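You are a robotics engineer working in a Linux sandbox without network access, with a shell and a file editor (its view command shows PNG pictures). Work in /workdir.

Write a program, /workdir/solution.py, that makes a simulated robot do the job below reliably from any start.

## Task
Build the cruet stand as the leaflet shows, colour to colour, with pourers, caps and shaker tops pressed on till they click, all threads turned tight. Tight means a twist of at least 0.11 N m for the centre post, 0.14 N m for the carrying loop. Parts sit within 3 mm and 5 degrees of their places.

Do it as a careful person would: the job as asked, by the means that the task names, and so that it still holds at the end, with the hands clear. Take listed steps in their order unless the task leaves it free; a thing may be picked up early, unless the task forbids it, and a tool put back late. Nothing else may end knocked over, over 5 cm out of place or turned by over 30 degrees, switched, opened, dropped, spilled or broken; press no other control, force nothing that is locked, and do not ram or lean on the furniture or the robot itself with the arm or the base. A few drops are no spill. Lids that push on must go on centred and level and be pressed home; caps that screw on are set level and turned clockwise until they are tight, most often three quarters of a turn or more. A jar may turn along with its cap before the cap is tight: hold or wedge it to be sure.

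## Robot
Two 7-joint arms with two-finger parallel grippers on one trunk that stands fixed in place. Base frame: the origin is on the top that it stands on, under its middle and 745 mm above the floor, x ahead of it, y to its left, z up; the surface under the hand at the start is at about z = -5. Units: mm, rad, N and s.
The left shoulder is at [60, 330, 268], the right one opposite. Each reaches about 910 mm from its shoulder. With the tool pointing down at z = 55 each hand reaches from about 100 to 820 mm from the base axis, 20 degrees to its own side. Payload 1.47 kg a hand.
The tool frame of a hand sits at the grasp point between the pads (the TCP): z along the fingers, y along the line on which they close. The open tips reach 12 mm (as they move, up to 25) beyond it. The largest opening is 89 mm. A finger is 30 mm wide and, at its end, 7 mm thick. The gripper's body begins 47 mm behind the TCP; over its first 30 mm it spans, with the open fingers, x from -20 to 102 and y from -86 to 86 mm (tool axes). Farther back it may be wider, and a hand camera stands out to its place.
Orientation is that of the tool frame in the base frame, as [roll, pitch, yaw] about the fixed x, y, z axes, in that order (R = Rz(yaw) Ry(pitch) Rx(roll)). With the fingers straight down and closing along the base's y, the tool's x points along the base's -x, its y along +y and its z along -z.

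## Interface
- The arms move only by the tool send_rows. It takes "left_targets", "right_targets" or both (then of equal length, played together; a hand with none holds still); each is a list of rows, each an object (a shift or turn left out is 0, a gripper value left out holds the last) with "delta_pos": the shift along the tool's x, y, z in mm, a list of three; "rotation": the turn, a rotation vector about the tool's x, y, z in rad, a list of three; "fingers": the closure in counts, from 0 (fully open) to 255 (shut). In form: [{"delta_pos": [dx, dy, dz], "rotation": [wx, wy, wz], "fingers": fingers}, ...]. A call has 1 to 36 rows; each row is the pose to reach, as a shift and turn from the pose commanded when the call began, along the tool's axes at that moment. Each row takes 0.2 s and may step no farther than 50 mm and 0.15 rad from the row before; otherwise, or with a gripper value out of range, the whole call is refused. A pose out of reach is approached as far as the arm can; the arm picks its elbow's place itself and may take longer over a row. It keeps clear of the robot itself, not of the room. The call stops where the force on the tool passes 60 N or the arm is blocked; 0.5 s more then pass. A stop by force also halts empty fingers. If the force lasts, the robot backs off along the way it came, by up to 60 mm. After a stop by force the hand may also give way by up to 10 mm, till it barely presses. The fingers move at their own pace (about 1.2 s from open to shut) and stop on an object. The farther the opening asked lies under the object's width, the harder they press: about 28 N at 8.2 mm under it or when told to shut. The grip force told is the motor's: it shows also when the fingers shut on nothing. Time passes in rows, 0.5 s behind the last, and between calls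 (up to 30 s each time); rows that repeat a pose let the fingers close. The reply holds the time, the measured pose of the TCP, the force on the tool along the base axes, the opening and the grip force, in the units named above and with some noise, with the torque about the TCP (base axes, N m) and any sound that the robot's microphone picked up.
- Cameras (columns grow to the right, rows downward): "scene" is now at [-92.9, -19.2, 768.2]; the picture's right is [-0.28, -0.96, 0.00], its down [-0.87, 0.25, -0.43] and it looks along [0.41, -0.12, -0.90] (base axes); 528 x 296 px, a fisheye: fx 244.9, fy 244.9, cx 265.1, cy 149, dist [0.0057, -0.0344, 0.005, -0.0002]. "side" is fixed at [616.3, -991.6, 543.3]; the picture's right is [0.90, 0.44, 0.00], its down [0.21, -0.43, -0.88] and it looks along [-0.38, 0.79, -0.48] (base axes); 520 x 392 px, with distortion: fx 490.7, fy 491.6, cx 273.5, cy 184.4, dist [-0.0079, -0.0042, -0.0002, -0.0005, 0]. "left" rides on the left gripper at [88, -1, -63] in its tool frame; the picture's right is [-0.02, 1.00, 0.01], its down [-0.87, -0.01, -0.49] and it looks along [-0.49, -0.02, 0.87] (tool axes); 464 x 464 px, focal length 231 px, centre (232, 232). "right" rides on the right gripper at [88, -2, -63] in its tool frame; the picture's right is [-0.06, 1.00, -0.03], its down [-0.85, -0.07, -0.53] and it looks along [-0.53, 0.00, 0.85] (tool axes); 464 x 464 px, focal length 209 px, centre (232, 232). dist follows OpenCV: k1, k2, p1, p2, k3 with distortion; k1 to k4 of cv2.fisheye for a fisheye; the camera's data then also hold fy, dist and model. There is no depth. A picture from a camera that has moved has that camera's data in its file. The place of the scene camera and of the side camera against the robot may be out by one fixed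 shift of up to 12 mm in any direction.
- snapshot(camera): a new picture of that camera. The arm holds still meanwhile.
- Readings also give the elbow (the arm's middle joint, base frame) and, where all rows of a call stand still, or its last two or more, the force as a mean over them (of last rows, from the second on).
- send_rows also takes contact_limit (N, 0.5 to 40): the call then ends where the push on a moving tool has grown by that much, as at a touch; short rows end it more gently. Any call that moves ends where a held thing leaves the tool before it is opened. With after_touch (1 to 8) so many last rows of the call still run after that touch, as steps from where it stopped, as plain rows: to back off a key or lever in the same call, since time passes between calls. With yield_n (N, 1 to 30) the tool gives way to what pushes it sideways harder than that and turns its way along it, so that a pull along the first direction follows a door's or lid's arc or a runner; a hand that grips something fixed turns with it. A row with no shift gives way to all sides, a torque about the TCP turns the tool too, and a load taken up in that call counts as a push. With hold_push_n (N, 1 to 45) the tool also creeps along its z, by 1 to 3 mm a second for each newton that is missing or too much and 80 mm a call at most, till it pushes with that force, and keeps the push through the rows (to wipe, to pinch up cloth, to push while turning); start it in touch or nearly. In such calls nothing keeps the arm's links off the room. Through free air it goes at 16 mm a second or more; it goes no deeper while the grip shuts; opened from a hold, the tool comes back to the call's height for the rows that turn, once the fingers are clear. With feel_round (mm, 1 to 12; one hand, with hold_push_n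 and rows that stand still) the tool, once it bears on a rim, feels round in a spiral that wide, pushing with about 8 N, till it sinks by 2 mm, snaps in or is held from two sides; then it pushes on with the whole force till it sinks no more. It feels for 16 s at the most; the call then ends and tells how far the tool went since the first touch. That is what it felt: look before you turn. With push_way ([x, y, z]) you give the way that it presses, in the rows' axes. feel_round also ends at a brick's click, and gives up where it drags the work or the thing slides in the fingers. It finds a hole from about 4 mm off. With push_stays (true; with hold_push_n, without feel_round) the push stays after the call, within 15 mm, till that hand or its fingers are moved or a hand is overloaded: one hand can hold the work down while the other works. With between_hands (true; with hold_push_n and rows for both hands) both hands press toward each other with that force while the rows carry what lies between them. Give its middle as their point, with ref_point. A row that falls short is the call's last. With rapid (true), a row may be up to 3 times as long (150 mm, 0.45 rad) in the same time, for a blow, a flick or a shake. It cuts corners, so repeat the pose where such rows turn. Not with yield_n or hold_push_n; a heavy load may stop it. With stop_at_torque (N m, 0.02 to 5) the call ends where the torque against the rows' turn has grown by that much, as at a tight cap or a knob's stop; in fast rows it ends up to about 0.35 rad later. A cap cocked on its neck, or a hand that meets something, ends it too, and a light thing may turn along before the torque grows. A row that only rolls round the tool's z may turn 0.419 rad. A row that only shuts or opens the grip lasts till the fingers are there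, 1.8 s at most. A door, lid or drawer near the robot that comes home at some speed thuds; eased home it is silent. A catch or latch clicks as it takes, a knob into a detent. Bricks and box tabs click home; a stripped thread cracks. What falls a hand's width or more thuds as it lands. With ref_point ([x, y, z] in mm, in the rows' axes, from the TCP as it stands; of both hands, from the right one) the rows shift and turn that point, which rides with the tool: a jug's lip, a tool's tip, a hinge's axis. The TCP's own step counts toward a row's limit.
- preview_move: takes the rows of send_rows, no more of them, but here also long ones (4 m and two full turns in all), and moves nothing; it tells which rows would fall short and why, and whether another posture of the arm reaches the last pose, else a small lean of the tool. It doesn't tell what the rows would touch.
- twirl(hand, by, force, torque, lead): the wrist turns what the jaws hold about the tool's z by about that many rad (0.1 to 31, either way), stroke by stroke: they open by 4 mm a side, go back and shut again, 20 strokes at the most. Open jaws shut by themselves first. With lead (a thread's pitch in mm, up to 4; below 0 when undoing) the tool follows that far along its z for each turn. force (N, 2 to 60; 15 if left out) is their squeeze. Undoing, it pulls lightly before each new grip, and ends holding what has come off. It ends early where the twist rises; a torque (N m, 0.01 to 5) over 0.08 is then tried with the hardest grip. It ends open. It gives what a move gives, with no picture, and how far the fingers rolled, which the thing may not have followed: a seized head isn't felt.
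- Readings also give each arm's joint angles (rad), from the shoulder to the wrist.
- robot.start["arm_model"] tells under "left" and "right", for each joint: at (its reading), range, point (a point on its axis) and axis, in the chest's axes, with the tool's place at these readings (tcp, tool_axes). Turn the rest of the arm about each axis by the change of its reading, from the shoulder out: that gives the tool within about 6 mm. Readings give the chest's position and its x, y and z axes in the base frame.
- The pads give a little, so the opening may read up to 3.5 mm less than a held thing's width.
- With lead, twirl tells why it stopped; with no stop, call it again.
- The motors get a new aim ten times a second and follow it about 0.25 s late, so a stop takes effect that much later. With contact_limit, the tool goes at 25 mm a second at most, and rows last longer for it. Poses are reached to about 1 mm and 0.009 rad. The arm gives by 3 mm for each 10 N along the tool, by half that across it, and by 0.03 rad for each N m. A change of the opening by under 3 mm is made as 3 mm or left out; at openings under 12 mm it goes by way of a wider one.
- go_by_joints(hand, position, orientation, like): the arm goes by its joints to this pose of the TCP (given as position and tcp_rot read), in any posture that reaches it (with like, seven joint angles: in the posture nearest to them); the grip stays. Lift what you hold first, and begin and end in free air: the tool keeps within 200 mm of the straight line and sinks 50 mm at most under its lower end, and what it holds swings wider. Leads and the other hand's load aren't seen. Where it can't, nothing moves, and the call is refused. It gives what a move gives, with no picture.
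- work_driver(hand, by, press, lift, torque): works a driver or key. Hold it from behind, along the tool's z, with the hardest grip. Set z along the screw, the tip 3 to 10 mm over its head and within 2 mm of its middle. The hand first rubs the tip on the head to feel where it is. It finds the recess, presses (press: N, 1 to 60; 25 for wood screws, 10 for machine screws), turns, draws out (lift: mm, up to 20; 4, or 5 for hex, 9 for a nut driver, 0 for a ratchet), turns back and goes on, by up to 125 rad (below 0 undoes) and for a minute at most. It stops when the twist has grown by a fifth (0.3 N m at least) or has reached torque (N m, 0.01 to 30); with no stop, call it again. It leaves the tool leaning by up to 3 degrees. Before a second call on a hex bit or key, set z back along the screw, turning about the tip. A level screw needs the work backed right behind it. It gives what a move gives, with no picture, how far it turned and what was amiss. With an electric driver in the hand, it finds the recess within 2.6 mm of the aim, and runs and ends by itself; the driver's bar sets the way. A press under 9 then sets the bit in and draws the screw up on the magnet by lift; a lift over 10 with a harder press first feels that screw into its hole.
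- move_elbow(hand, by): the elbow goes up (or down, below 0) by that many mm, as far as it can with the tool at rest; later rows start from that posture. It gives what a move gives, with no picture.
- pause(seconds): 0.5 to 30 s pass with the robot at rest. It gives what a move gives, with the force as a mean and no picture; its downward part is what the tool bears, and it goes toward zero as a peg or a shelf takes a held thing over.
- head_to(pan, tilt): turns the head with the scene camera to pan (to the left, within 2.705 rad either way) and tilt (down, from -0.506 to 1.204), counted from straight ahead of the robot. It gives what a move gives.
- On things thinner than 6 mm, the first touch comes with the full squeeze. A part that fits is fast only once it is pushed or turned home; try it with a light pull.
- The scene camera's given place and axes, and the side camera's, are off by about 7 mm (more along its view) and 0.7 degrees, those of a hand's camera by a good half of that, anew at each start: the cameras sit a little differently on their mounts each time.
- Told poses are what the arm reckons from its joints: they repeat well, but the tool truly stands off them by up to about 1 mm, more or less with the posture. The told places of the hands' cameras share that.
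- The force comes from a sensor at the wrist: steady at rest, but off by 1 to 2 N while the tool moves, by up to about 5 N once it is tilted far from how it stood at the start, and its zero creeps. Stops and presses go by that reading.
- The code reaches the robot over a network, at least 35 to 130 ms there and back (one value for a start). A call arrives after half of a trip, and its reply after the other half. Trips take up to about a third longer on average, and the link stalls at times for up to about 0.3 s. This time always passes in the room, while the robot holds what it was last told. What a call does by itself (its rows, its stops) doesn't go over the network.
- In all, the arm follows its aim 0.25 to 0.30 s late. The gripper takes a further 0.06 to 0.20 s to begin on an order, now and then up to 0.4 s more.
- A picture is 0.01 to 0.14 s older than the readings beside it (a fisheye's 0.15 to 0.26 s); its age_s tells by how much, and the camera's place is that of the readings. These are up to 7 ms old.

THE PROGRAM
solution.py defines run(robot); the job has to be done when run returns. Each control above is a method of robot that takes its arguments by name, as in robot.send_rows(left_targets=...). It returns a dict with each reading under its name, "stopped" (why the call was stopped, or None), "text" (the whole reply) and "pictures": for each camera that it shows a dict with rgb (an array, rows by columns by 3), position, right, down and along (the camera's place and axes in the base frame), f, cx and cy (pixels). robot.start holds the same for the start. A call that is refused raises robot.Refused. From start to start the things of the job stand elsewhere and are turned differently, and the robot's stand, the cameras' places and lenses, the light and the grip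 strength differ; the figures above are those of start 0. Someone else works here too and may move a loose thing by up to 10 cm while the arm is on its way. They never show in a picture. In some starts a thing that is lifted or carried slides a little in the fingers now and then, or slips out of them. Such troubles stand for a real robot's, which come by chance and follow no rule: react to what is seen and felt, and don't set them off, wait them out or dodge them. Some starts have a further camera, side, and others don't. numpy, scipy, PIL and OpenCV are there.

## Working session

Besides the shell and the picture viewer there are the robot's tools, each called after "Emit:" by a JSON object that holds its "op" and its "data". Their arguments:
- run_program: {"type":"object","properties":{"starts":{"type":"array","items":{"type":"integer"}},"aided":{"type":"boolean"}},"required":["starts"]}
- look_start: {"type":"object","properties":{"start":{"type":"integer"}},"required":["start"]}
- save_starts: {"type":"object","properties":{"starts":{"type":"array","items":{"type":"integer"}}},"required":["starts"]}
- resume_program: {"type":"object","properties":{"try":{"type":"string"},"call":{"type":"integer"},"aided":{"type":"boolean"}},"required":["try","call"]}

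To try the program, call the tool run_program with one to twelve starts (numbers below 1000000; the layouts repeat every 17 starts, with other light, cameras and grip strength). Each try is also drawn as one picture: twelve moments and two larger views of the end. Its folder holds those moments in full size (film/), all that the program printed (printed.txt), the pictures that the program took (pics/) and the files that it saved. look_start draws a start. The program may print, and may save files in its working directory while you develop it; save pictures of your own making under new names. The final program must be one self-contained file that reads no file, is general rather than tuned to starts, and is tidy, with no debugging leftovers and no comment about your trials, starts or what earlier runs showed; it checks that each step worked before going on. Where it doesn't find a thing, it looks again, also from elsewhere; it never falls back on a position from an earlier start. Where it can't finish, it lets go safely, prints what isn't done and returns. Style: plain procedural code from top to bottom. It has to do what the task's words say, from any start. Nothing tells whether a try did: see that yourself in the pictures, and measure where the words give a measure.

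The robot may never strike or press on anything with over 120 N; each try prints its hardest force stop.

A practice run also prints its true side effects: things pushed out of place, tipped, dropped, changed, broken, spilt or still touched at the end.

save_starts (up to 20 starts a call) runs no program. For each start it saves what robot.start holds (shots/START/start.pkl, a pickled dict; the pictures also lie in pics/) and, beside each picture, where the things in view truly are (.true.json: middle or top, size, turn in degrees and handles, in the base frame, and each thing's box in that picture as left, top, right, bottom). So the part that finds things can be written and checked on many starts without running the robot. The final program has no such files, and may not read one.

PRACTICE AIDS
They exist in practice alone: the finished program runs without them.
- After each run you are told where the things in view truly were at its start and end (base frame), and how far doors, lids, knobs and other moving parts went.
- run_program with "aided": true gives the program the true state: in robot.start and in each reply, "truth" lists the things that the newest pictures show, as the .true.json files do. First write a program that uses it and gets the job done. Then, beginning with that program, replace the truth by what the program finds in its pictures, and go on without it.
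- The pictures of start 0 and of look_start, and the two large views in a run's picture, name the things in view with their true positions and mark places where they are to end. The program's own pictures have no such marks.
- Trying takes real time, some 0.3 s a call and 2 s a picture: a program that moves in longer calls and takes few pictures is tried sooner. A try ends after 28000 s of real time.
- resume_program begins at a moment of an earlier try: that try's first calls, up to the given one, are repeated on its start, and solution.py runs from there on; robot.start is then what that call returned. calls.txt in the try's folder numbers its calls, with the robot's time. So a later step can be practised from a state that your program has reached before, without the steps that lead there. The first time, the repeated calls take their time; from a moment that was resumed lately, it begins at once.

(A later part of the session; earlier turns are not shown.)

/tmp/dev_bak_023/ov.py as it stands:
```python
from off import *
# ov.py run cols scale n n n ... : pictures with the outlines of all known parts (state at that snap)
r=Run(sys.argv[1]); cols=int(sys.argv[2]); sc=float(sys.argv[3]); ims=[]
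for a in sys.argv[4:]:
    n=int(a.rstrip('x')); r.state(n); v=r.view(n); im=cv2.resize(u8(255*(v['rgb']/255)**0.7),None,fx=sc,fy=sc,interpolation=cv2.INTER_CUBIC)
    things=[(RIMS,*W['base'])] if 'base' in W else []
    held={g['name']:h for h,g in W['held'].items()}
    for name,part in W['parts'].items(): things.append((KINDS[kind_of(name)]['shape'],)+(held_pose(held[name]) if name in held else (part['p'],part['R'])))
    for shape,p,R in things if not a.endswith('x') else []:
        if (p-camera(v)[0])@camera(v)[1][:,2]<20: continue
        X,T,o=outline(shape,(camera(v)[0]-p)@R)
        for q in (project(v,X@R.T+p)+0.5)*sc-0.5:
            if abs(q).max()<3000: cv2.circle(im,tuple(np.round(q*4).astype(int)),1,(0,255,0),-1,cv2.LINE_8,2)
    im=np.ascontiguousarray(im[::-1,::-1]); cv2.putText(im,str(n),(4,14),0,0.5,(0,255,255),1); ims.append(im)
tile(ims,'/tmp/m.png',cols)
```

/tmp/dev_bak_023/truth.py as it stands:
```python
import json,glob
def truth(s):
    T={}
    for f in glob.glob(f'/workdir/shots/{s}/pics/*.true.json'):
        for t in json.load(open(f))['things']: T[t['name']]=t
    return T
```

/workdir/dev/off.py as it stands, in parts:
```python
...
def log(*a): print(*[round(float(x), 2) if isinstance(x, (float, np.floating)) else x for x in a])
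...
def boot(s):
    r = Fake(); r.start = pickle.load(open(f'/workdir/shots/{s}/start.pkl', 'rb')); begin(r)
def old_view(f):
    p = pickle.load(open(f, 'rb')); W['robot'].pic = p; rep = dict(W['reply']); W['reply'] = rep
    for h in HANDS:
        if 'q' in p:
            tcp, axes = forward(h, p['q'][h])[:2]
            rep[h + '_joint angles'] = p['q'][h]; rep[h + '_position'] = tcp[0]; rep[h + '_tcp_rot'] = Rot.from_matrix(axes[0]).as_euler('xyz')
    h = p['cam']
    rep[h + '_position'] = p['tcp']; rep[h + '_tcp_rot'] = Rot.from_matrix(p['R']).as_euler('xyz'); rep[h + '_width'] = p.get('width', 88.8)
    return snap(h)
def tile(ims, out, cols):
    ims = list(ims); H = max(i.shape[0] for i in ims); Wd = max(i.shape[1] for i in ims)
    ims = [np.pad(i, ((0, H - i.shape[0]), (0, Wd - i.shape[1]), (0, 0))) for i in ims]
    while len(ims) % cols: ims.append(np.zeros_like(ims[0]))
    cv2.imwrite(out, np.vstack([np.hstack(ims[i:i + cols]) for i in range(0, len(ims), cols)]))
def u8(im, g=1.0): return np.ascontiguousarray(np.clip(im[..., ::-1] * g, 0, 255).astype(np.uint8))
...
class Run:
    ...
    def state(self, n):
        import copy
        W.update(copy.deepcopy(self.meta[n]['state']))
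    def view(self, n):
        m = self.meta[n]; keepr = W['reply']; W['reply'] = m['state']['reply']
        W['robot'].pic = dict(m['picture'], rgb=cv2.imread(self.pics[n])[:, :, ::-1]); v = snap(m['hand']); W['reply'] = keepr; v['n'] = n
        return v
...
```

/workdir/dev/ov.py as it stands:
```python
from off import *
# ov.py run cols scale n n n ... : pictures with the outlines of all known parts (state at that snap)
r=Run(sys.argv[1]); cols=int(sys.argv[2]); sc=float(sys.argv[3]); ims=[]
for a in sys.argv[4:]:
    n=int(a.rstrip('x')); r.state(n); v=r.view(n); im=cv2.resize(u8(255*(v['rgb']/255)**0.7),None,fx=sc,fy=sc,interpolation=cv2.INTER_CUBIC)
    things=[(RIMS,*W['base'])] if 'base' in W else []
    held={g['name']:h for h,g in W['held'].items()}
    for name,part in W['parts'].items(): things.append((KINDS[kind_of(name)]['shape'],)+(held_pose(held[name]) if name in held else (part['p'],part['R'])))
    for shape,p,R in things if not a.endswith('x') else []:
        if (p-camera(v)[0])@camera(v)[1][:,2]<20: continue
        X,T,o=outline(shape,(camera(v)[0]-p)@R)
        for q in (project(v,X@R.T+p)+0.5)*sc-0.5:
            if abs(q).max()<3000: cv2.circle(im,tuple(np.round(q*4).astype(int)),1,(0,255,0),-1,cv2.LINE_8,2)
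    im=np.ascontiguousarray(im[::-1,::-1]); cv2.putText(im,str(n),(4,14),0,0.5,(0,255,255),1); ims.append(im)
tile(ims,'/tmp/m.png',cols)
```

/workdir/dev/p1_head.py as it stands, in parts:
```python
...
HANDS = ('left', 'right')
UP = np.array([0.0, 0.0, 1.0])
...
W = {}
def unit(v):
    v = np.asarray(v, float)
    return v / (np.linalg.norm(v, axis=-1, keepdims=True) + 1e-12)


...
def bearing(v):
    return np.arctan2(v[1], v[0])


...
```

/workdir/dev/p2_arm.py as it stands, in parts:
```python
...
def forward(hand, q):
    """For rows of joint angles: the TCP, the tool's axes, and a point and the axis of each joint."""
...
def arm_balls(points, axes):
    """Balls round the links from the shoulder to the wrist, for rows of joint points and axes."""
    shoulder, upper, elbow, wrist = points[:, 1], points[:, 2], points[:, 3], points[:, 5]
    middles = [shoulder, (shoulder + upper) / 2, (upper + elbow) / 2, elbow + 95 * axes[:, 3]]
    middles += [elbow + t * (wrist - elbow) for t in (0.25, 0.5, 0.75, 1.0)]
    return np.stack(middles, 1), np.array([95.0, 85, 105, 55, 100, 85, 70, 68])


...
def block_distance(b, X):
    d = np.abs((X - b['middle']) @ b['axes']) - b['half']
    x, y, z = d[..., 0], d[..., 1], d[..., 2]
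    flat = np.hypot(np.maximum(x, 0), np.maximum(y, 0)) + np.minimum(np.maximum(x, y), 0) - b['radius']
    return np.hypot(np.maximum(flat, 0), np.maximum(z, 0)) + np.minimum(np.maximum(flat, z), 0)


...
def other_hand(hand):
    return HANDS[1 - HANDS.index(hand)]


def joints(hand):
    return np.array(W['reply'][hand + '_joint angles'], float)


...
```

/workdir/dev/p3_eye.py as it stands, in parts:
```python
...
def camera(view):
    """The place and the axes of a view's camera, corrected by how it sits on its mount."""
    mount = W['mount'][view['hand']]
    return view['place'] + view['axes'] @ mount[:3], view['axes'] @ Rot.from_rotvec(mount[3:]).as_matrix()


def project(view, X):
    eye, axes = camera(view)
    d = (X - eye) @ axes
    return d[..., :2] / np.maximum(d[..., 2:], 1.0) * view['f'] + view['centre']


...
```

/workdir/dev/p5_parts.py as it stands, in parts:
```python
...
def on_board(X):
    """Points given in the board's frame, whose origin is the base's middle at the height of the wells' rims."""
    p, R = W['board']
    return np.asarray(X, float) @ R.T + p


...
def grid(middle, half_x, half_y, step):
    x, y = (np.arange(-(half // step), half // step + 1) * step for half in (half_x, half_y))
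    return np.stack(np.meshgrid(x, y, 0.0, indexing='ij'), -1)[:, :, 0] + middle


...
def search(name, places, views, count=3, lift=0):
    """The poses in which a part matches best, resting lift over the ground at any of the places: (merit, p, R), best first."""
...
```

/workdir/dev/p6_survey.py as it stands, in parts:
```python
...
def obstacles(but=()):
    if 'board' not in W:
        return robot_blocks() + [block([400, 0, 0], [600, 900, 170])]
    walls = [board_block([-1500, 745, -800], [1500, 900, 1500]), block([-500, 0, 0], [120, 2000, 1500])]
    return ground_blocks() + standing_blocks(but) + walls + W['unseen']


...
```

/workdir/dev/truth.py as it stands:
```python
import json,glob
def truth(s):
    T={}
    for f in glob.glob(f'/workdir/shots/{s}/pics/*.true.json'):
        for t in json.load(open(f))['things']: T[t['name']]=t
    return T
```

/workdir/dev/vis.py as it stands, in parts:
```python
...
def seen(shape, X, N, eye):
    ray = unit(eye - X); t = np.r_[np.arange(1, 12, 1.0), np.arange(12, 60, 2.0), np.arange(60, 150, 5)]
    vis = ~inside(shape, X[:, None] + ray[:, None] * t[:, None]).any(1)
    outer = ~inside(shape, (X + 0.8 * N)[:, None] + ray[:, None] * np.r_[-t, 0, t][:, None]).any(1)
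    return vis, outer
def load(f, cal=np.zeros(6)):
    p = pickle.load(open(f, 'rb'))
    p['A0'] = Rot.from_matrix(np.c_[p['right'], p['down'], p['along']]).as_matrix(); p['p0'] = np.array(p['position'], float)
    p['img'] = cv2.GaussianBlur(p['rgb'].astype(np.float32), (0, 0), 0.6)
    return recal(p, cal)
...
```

View /tmp/m.png

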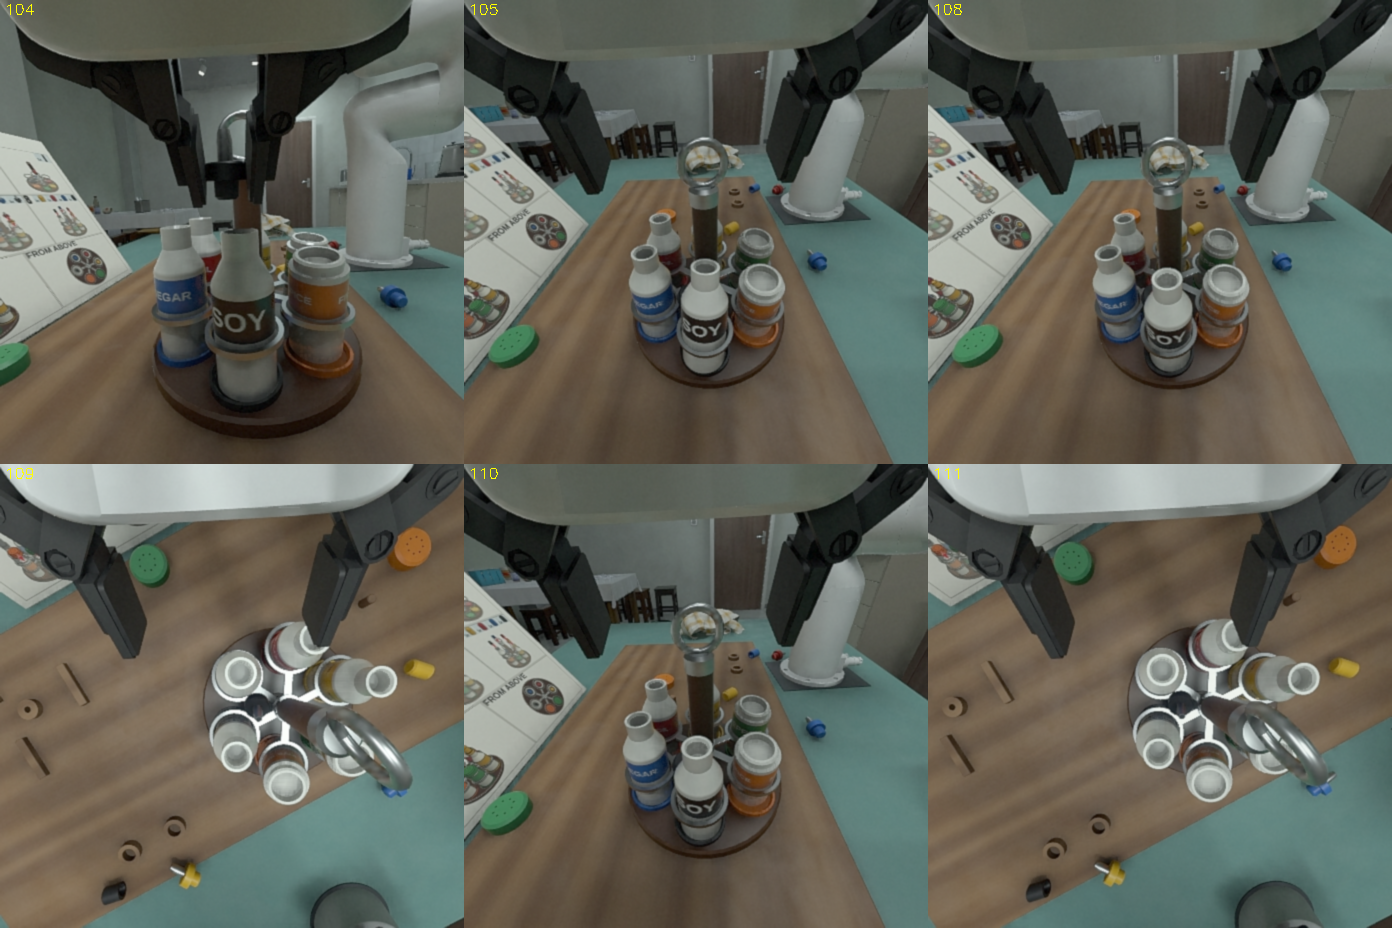

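```bash
cd /workdir/dev; cat > d9.py <<'EOF'
from off import *
for run,n in (('031_start122',172),('031_start122',225),('031_start122',163),('031_start122',164)):
    r=Run(run); r.state(n); hand='left'; q=joints(hand)
    tcp,axes,*piv=forward(hand,q); links,rad=arm_balls(*piv)
    print(n,q,tcp[0],axes[0][:,2],W['reply']['left_elbow']); B=obstacles()
    p,R=W['board']; print(p,np.degrees(bearing(R[:,0])))
    print(np.c_[piv[0][0],piv[1][0]])
    for X,rr in list(zip(links[0],rad))[2:]:
        d=[block_distance(b,X)-rr for b in B]; k=np.argmin(d); print(X,(X-p)@R,rr,round(d[k],1),B[k]['middle'],B[k]['half'])
    if n==172: continue
EOF
python d9.py | head -32; python ov.py 031_start122 3 1 163x 164x 172x; grep -n "hardest" ../runs/0{27,28,30,31}*/log.txt | cut -d: -f1 | uniq -c
```

```text
172 [ 0.45 -0.65 -1.38  2.87 -0.41  1.2  -2.44] [176.99 382.57  54.97] [-0.32 -0.56 -0.76] [-71.0, 450.0, 507.0]
[ 328.17 -120.65   17.61] 3.1742464143106375
[[  60.    330.1   268.1     0.      0.     -1.  ]
 [  60.    330.1   268.1     0.43    0.9     0.  ]
 [-100.14  406.84  501.24    0.55   -0.26   -0.8 ]
 [ -70.73  449.86  507.18   -0.62    0.51   -0.6 ]
 [ 191.78  506.74  280.97   -0.68    0.03    0.73]
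 [ 191.78  506.74  280.97   -0.42    0.81   -0.42]
 [ 225.15  466.44  169.36    0.32    0.56    0.76]]
[-85.44 428.35 504.21] [-382.58  571.07  486.58] 105.0 68.9 [282.63 700.58 351.04] [1500.    77.5 1150. ]
[-129.91  498.09  450.65] [-423.12  643.17  433.02] 55.0 46.8 [282.63 700.58 351.04] [1500.    77.5 1150. ]
[ -5.1  464.08 450.63] [-300.39  602.3   433.  ] 100.0 42.7 [282.63 700.58 351.04] [1500.    77.5 1150. ]
[ 60.53 478.3  394.08] [-234.07  612.86  376.44] 85.0 47.1 [282.63 700.58 351.04] [1500.    77.5 1150. ]
[126.16 492.52 337.52] [-167.76  623.42  319.89] 70.0 51.6 [282.63 700.58 351.04] [1500.    77.5 1150. ]
[191.78 506.74 280.97] [-101.44  633.99  263.33] 68.0 43.0 [282.63 700.58 351.04] [1500.    77.5 1150. ]
225 [ 0.44 -0.65 -1.38  2.87 -0.41  1.2  -2.44] [176.41 383.4   54.43] [-0.32 -0.56 -0.77] [-72.0, 449.2, 506.9]
[ 328.17 -120.65   17.61] 3.1742464143106375
[[  60.    330.1   268.1     0.      0.     -1.  ]
 [  60.    330.1   268.1     0.43    0.9     0.  ]
 [-100.94  406.24  500.88    0.55   -0.26   -0.79]
 [ -71.69  449.35  506.91   -0.62    0.51   -0.6 ]
 [ 190.99  506.59  280.98   -0.68    0.03    0.73]
 [ 190.99  506.59  280.98   -0.41    0.81   -0.41]
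 [ 224.51  466.67  169.28    0.32    0.56    0.77]]
[-86.32 427.79 503.89] [-383.49  570.57  486.26] 105.0 69.4 [282.63 700.58 351.04] [1500.    77.5 1150. ]
[-130.91  497.4   450.25] [-424.15  642.54  432.61] 55.0 47.5 [282.63 700.58 351.04] [1500.    77.5 1150. ]
[ -6.02 463.66 450.42] [-301.33  601.93  432.79] 100.0 43.1 [282.63 700.58 351.04] [1500.    77.5 1150. ]
[ 59.65 477.97 393.94] [-234.97  612.58  376.31] 85.0 47.4 [282.63 700.58 351.04] [1500.    77.5 1150. ]
[125.32 492.28 337.46] [-168.6   623.23  319.83] 70.0 51.8 [282.63 700.58 351.04] [1500.    77.5 1150. ]
[190.99 506.59 280.98] [-102.24  633.88  263.34] 68.0 43.1 [282.63 700.58 351.04] [1500.    77.5 1150. ]
163 [-0.1  -0.31  0.18  2.87  0.1   1.33 -0.01] [158.99 311.87  86.34] [-0.68 -0.   -0.73] [20.2, 316.1, 563.0]
[ 328.17 -120.65   17.61] 3.1742464143106375
    171 ../runs/031_start122/log.txt
```

View /tmp/m.png

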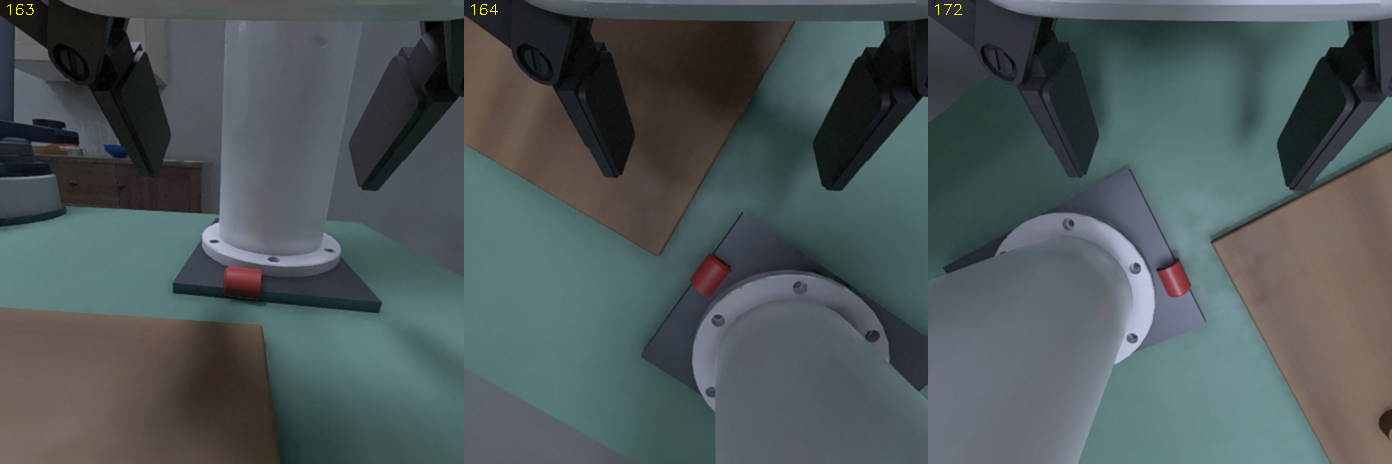

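```bash
cd /workdir/dev; ls ../runs/031_start122/ ../runs/031_start122/film; ls ../runs/031_start122/pics | head -8; ls ../runs/031_start105/pics | head -8; cat s4.py
```

```text
../runs/031_start122/:
calls.txt
film
film.png
log.txt
pics
printed.txt
solution.py
views.pkl

../runs/031_start122/film:
00_0s.png
01_56s.png
02_137s.png
03_215s.png
04_338s.png
05_530s.png
06_811s.png
07_1050s.png
08_1294s.png
09_1545s.png
10_1975s.png
11_2409s.png
000_left.json
000_left.png
000_right.json
000_right.png
000_scene.json
000_scene.png
000_side.json
000_side.png
000_left.json
000_left.png
000_right.json
000_right.png
000_scene.json
000_scene.png
000_side.json
000_side.png
from s3 import *
# top-down mosaic of the survey views with the blocks
ims=[]
for d in sys.argv[1:]:
    r=Run(d); views=survey_views(r); find_fixtures(views); K=known(r)
    X=ground(on_board(grid([40,-20,0],420,720,1.5))); tot=0; wt=1e-6
    for v in without(views,W['fixtures'][:2]+robot_blocks()):
        px=project(v,X); w=sample(v['clear'],px)*(300/np.linalg.norm(X-camera(v)[0],axis=2))**10; tot=tot+w[...,None]*sample(v['rgb'],px); wt=wt+w
    im=u8(255*(tot/wt[...,None]/255)**0.7)
    d=np.min([block_distance(b,X+10*UP) for b in standing_blocks()],0); im[abs(d-4)<0.8]=(0,255,255)
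    for n,p in K.items():
        i,j=np.unravel_index(np.linalg.norm((X-p)[...,:2],axis=2).argmin(),X.shape[:2]); cv2.circle(im,(int(j),int(i)),14,(0,255,0),1)
    ims.append(np.ascontiguousarray(im[::-1,::-1]))
tile(ims,'/tmp/m.png',1)
```

View /workdir/runs/031_start122/film.png

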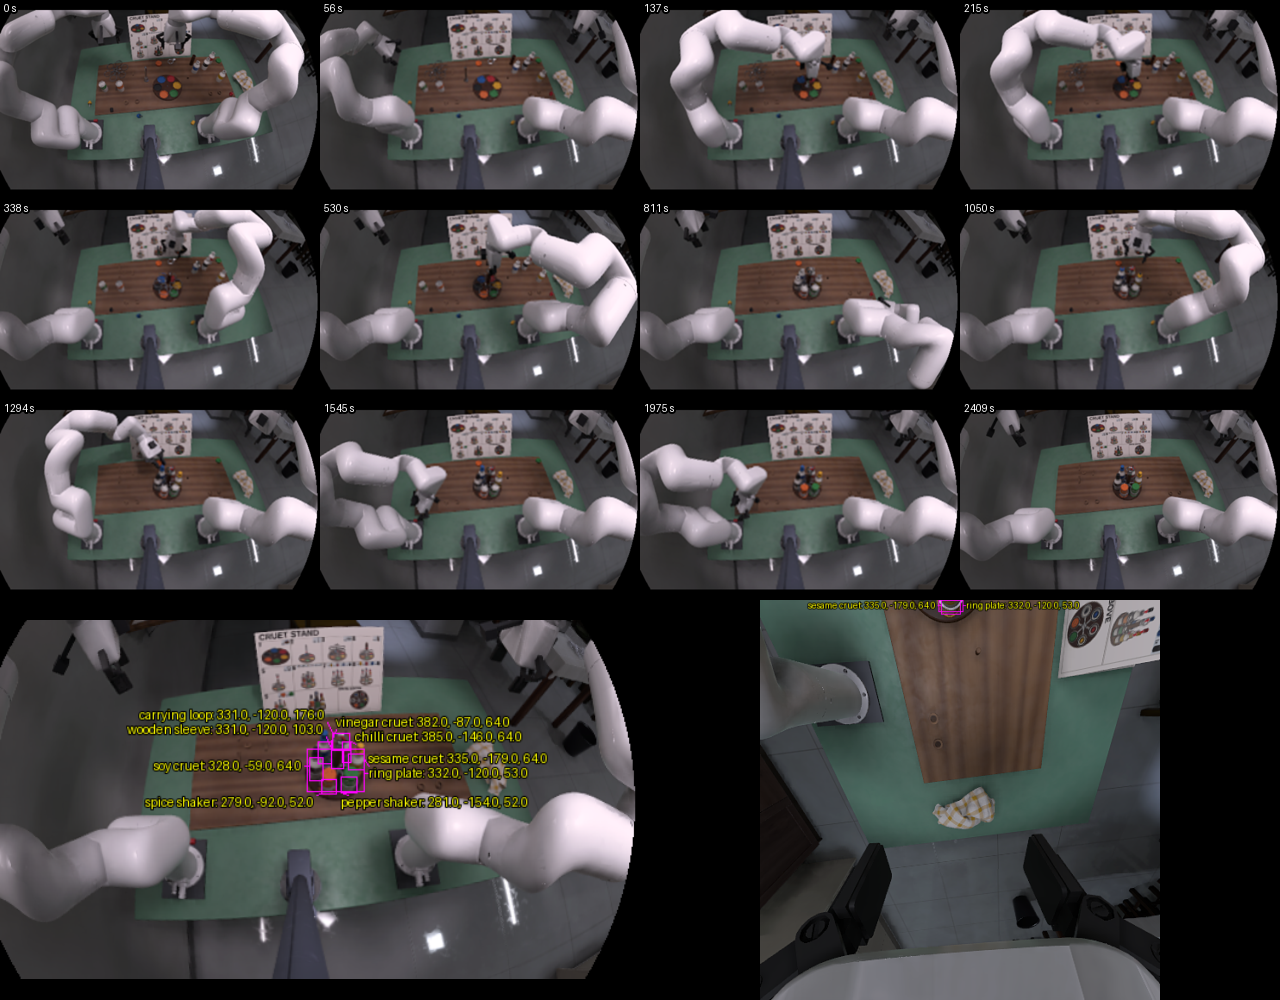

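```bash
cd /workdir/dev; cat ../runs/031_start122/pics/000_scene.json; echo; cat > w1.py <<'EOF'
from off import *
import json,re
ims=[]; seen=set()
for d in sorted(glob.glob('/workdir/runs/03[01]*'),key=lambda d:int(d.split('start')[1])%17):
    s=int(d.split('start')[1])%17
    if s in seen: continue
    seen.add(s); r=Run(d); r.state(27); c=json.load(open(d+'/pics/000_scene.json')); im=cv2.imread(d+'/pics/000_scene.png')
    leaf=re.search(r'leaflet (\S+)',open(d+'/log.txt').read())[1]
    A=np.array([c['right'],c['down'],c['along']]); out=[]
    for z in (-745,):
        X=on_board(grid([-100,700,0],900,400,4)); X[...,2]=z
        D=(X-c['position'])@A.T; th=np.arctan2(np.hypot(D[...,0],D[...,1]),D[...,2]); k=c['dist']
        td=th*(1+k[0]*th**2+k[1]*th**4+k[2]*th**6+k[3]*th**8); px=unit(D[...,:2])*td[...,None]*c['f']+[c['cx'],c['cy']]
        o=cv2.remap(im,np.float32(px),None,cv2.INTER_CUBIC); o=(255*np.clip(o/130.,0,1)**0.8).astype(np.uint8)
        for y in range(400,1100,100): o[::40,(y-300)//4]=(0,255,255); o[1::40,(y-300)//4]=(0,255,255)
        o[::6,(745-300)//4]=(0,0,255)
        o=np.ascontiguousarray(o[::-1,::-1]); cv2.putText(o,'%d L%s y%d a%.0f'%(s,leaf,W['board'][0][1],np.degrees(bearing(W['board'][1][:,0]))),(2,14),0,0.45,(0,255,255),1); ims.append(o)
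tile(ims,'/tmp/m.png',9)
EOF
python w1.py
```

```text
{"position": [-93.0, -3.5, 766.1], "right": [-0.0512, -0.9987, 0.0], "down": [-0.9149, 0.0469, -0.401], "along": [0.4005, -0.0205, -0.9161], "f": 232.5, "cx": 249.6, "cy": 150.7, "fy": 232.4, "dist": [0.0536, -0.0182, 0.0056, 0.0007], "model": "fisheye", "age_s": 0.228}
```

View /tmp/m.png

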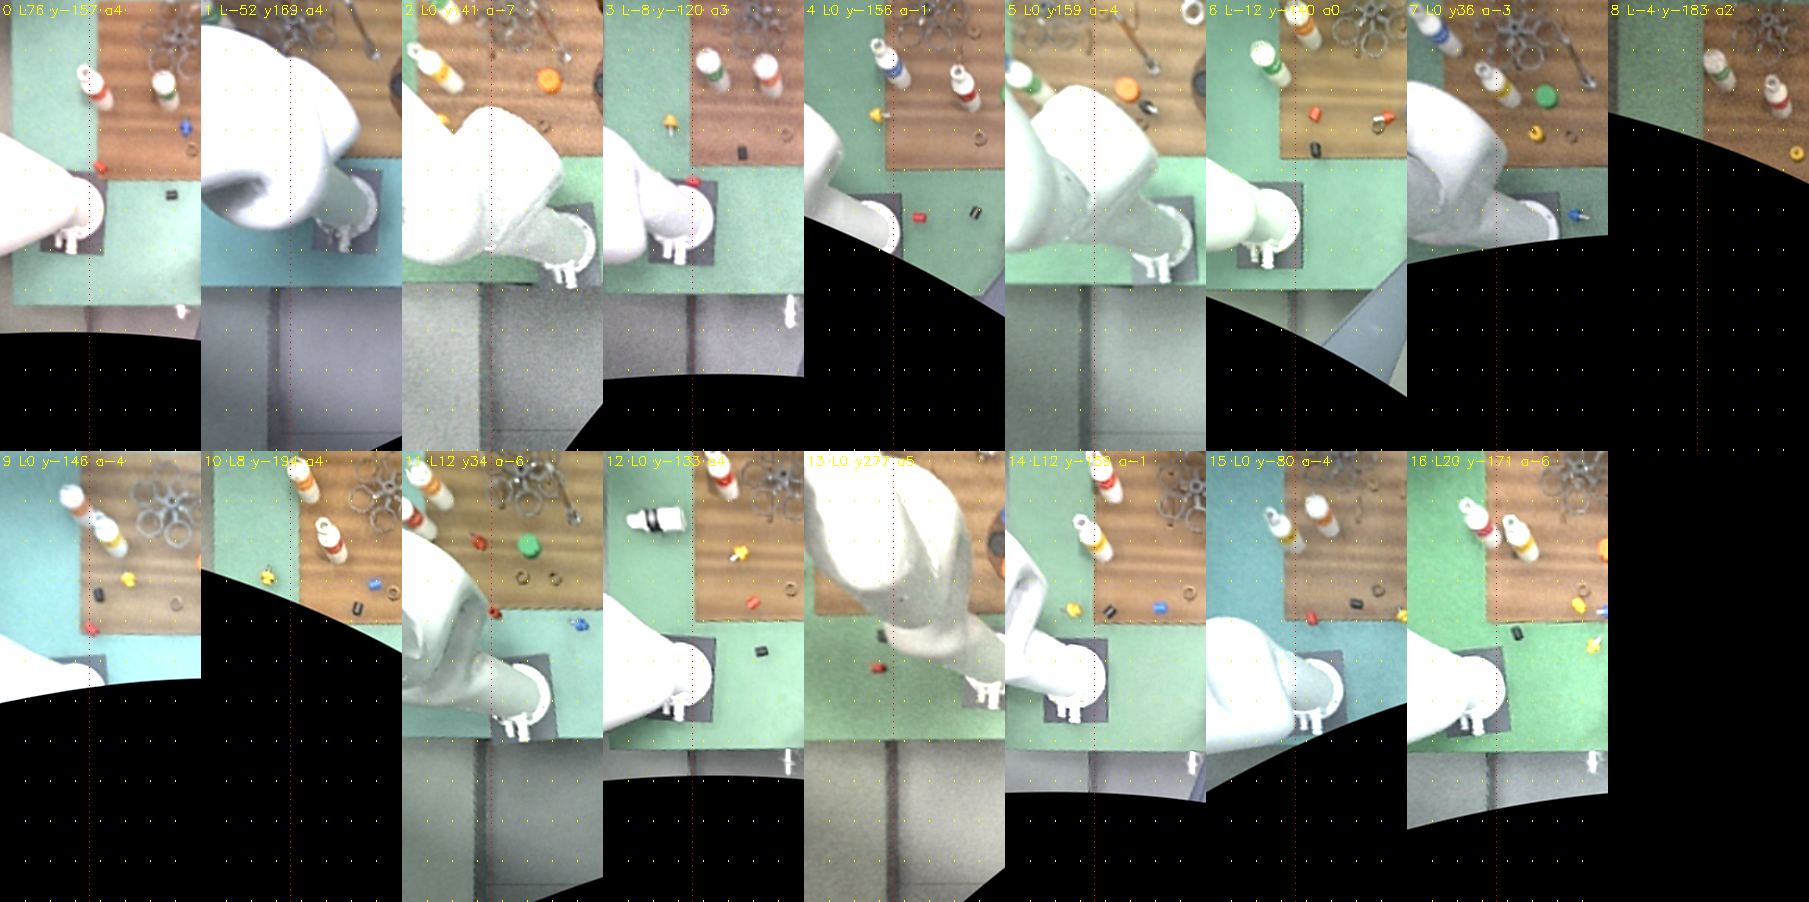

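```bash
cd /workdir/dev; cat > w2.py <<'EOF'
from off import *
import json
ims=[]
def proj(c,X):
    D=(X-c['position'])@np.array([c['right'],c['down'],c['along']]).T
    if c.get('model')=='fisheye':
        th=np.arctan2(np.hypot(D[...,0],D[...,1]),D[...,2]); k=c['dist']; td=th*(1+k[0]*th**2+k[1]*th**4+k[2]*th**6+k[3]*th**8); return unit(D[...,:2])*td[...,None]*c['f']+[c['cx'],c['cy']]
    return D[...,:2]/D[...,2:]*c['f']+[c['cx'],c['cy']]
for a in sys.argv[1:]:
    s,cam=a.split(':'); boot(int(s)); c=W['robot'].start['pictures'].get(cam)
    if c is None: print('no',a); continue
    S=1.6; im=cv2.resize(u8(np.array(c['rgb'],float)),None,fx=S,fy=S)
    for h in HANDS:
        tcp,axes,P,A=forward(h,joints(h)); L,r=arm_balls(P,A)
        for X,rr in zip(L[0],r):
            v=unit(X-c['position']); u=unit(np.cross(v,UP+0.01)); w=np.cross(v,u); t=np.linspace(0,6.28,40)[:,None]
            cv2.polylines(im,[np.int32(proj(c,X+rr*(np.cos(t)*u+np.sin(t)*w))*S)],True,(0,255,0),1)
        for j,col in ((3,(255,0,0)),(5,(0,0,255))):
            cv2.polylines(im,[np.int32(proj(c,P[0,j]+np.array([[0],[100.]])*A[0,j])*S)],False,col,2)
    ims.append(im)
tile(ims,'/tmp/m.png',2)
EOF
python w2.py 0:side 1:side 2:side 5:side 0:scene 13:scene
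```

```text
(no output)
```

View /tmp/m.png

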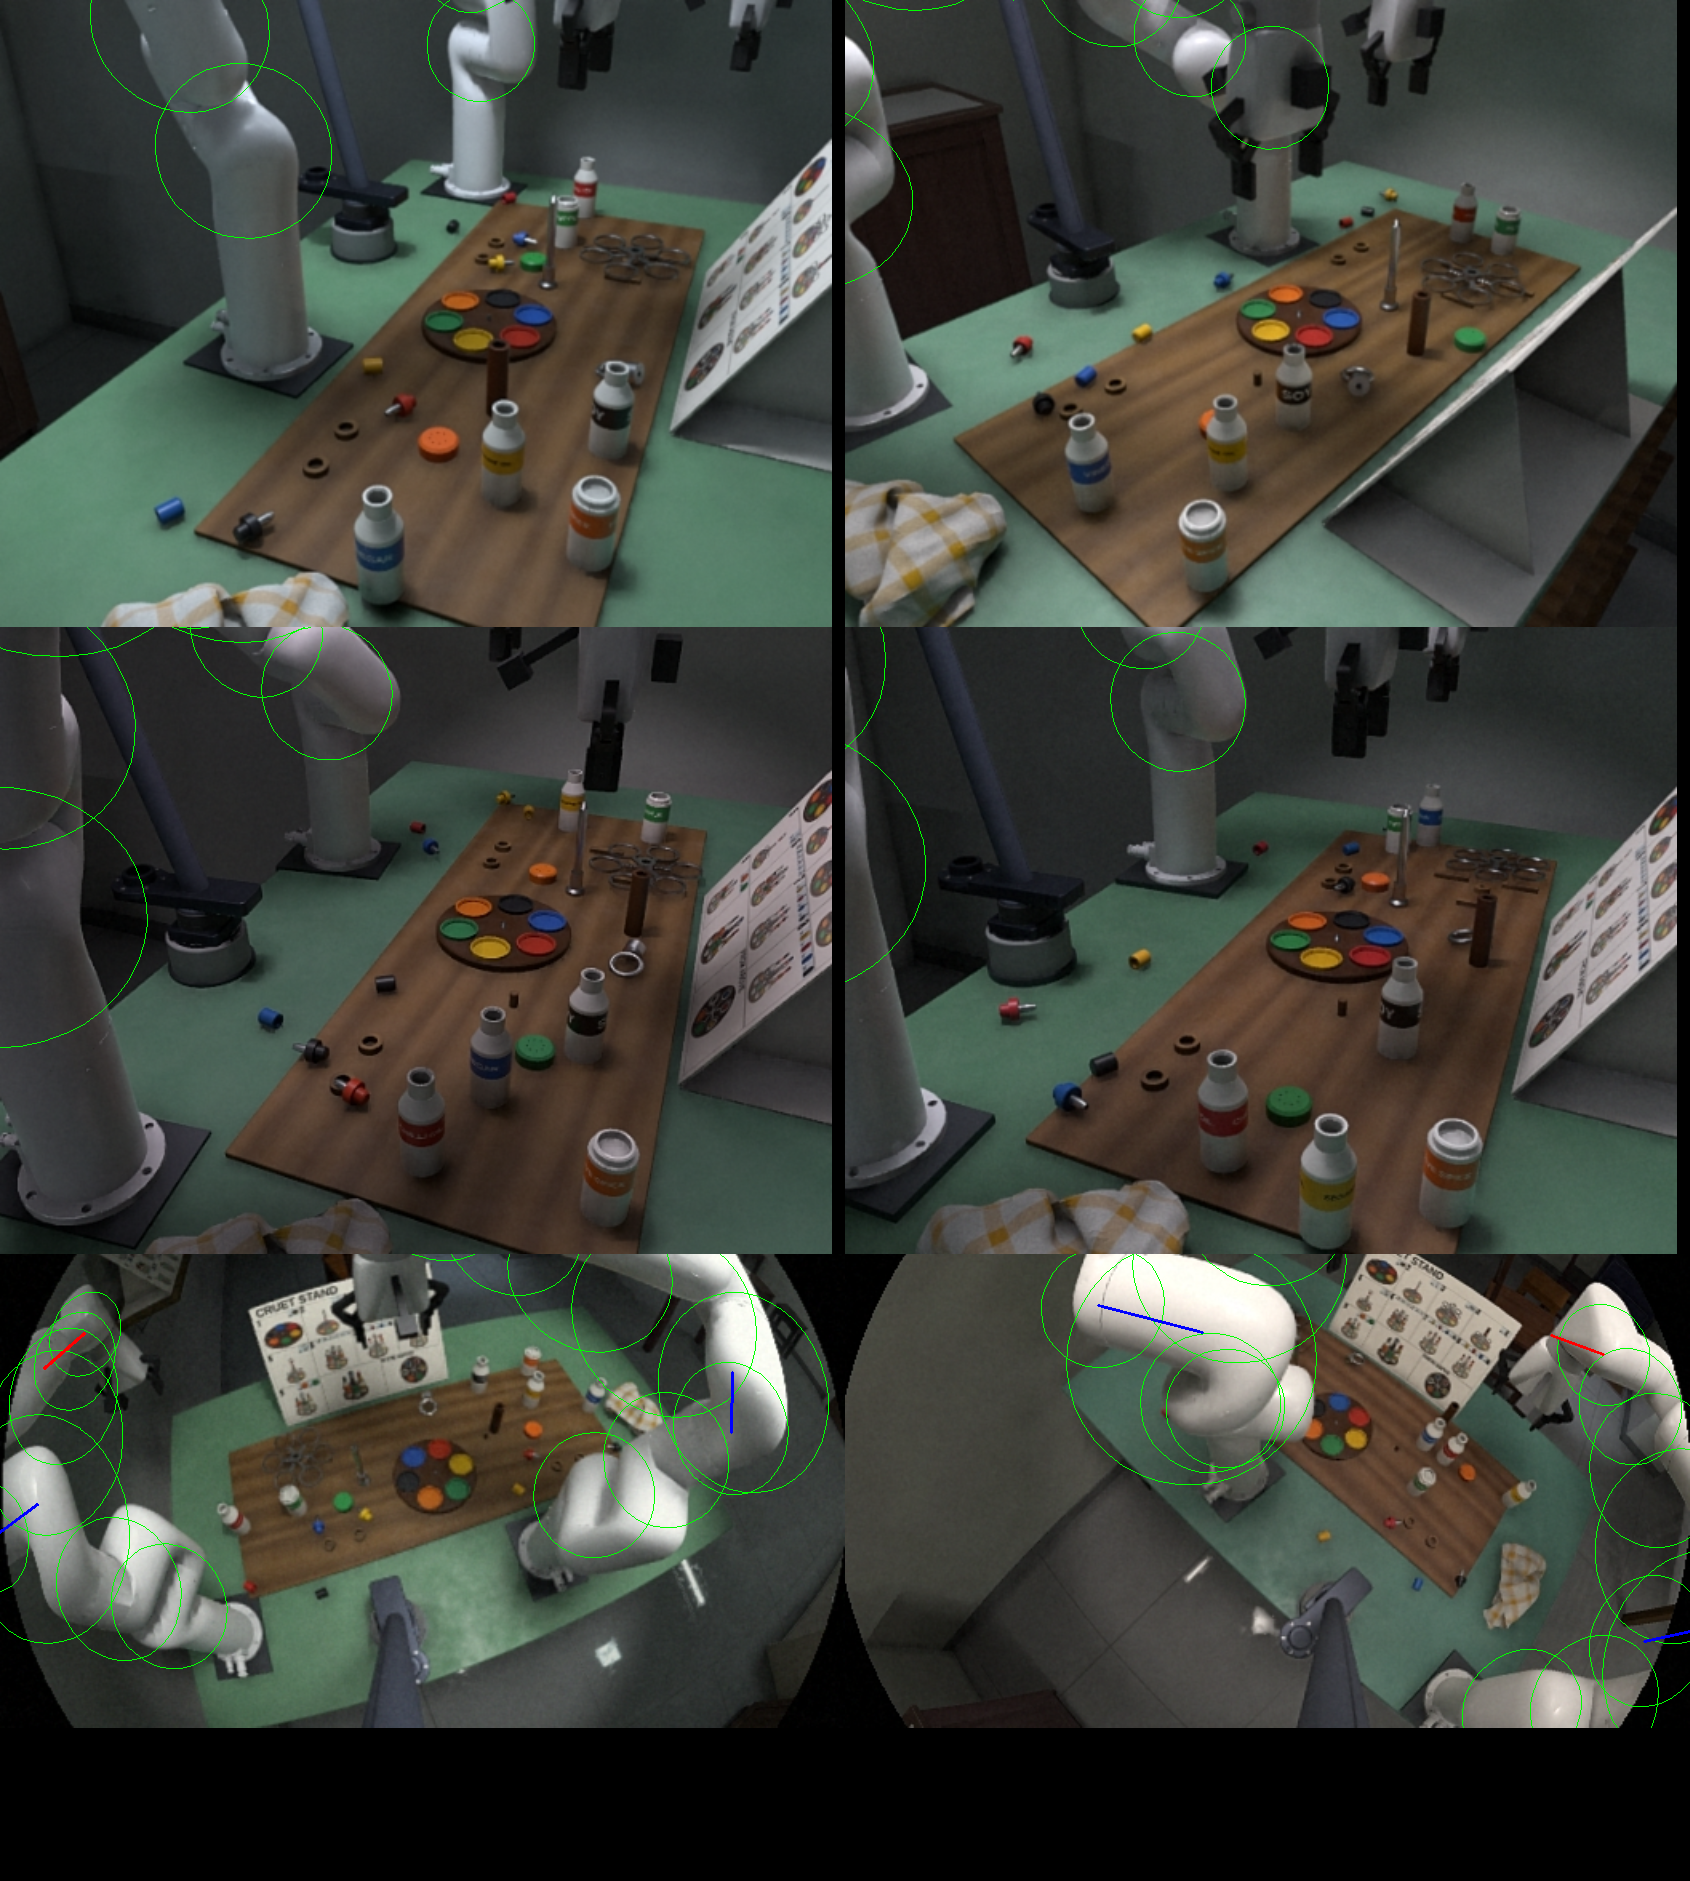

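```bash
cd /workdir/dev; cat > w3.py <<'EOF'
from off import *
# hand pictures that show the other arm's elbow and wrist
C=[]
for d in sorted(glob.glob('/workdir/runs/03[01]*')+glob.glob('/workdir/runs/028*')):
    r=Run(d)
    for n in range(1,len(r.meta)):
        m=r.meta[n]; h=other_hand(m['hand']); q=m['state']['reply'][h+'_joint angles']; c=m['picture']
        P=forward(h,np.array(q))[2][0][[3,5]]; D=(P-c['position'])@np.array([c['right'],c['down'],c['along']]).T
        if D[:,2].min()>100:
            e=np.abs(D[:,:2]/D[:,2:]*c['f']).max(1); C.append((e[1],e[0],d,n))
C.sort(); print(C[:5]); C2=sorted(C,key=lambda c:max(c[:2])); print(C2[:5])
ims=[]
for _,_,d,n in C[:2]+C2[:4]:
    r=Run(d); r.state(n); v=r.view(n); h=other_hand(v['hand']); im=u8(255*(v['rgb']/255)**0.7)
    tcp,axes,P,A=forward(h,joints(h)); L,rad=arm_balls(P,A)
    for X,rr in zip(L[0],rad):
        w=unit(X-camera(v)[0]); u=unit(np.cross(w,UP+0.01)); w=np.cross(w,u); t=np.linspace(0,6.28,40)[:,None]
        cv2.polylines(im,[np.int32(project(v,X+rr*(np.cos(t)*u+np.sin(t)*w)))],True,(0,255,0),1)
    for j,col in ((3,(255,0,0)),(5,(0,0,255))): cv2.polylines(im,[np.int32(project(v,P[0,j]+np.array([[0],[100.]])*A[0,j]))],False,col,2)
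    ims.append(np.ascontiguousarray(im[::-1,::-1]))
tile(ims,'/tmp/m.png',3)
EOF
python w3.py
```

```text
[(np.float64(99.99361622338962), np.float64(91.93503314015948), '/workdir/runs/028_start49', 143), (np.float64(110.01073950413718), np.float64(40.63462387430591), '/workdir/runs/028_start64', 48), (np.float64(118.67138004925971), np.float64(41.16711936385704), '/workdir/runs/031_start117', 189), (np.float64(120.2107742110414), np.float64(48.57142434621617), '/workdir/runs/031_start114', 52), (np.float64(123.54747141888876), np.float64(49.79459093960899), '/workdir/runs/028_start53', 115)]
[(np.float64(99.99361622338962), np.float64(91.93503314015948), '/workdir/runs/028_start49', 143), (np.float64(110.01073950413718), np.float64(40.63462387430591), '/workdir/runs/028_start64', 48), (np.float64(118.67138004925971), np.float64(41.16711936385704), '/workdir/runs/031_start117', 189), (np.float64(120.2107742110414), np.float64(48.57142434621617), '/workdir/runs/031_start114', 52), (np.float64(123.54747141888876), np.float64(49.79459093960899), '/workdir/runs/028_start53', 115)]
```

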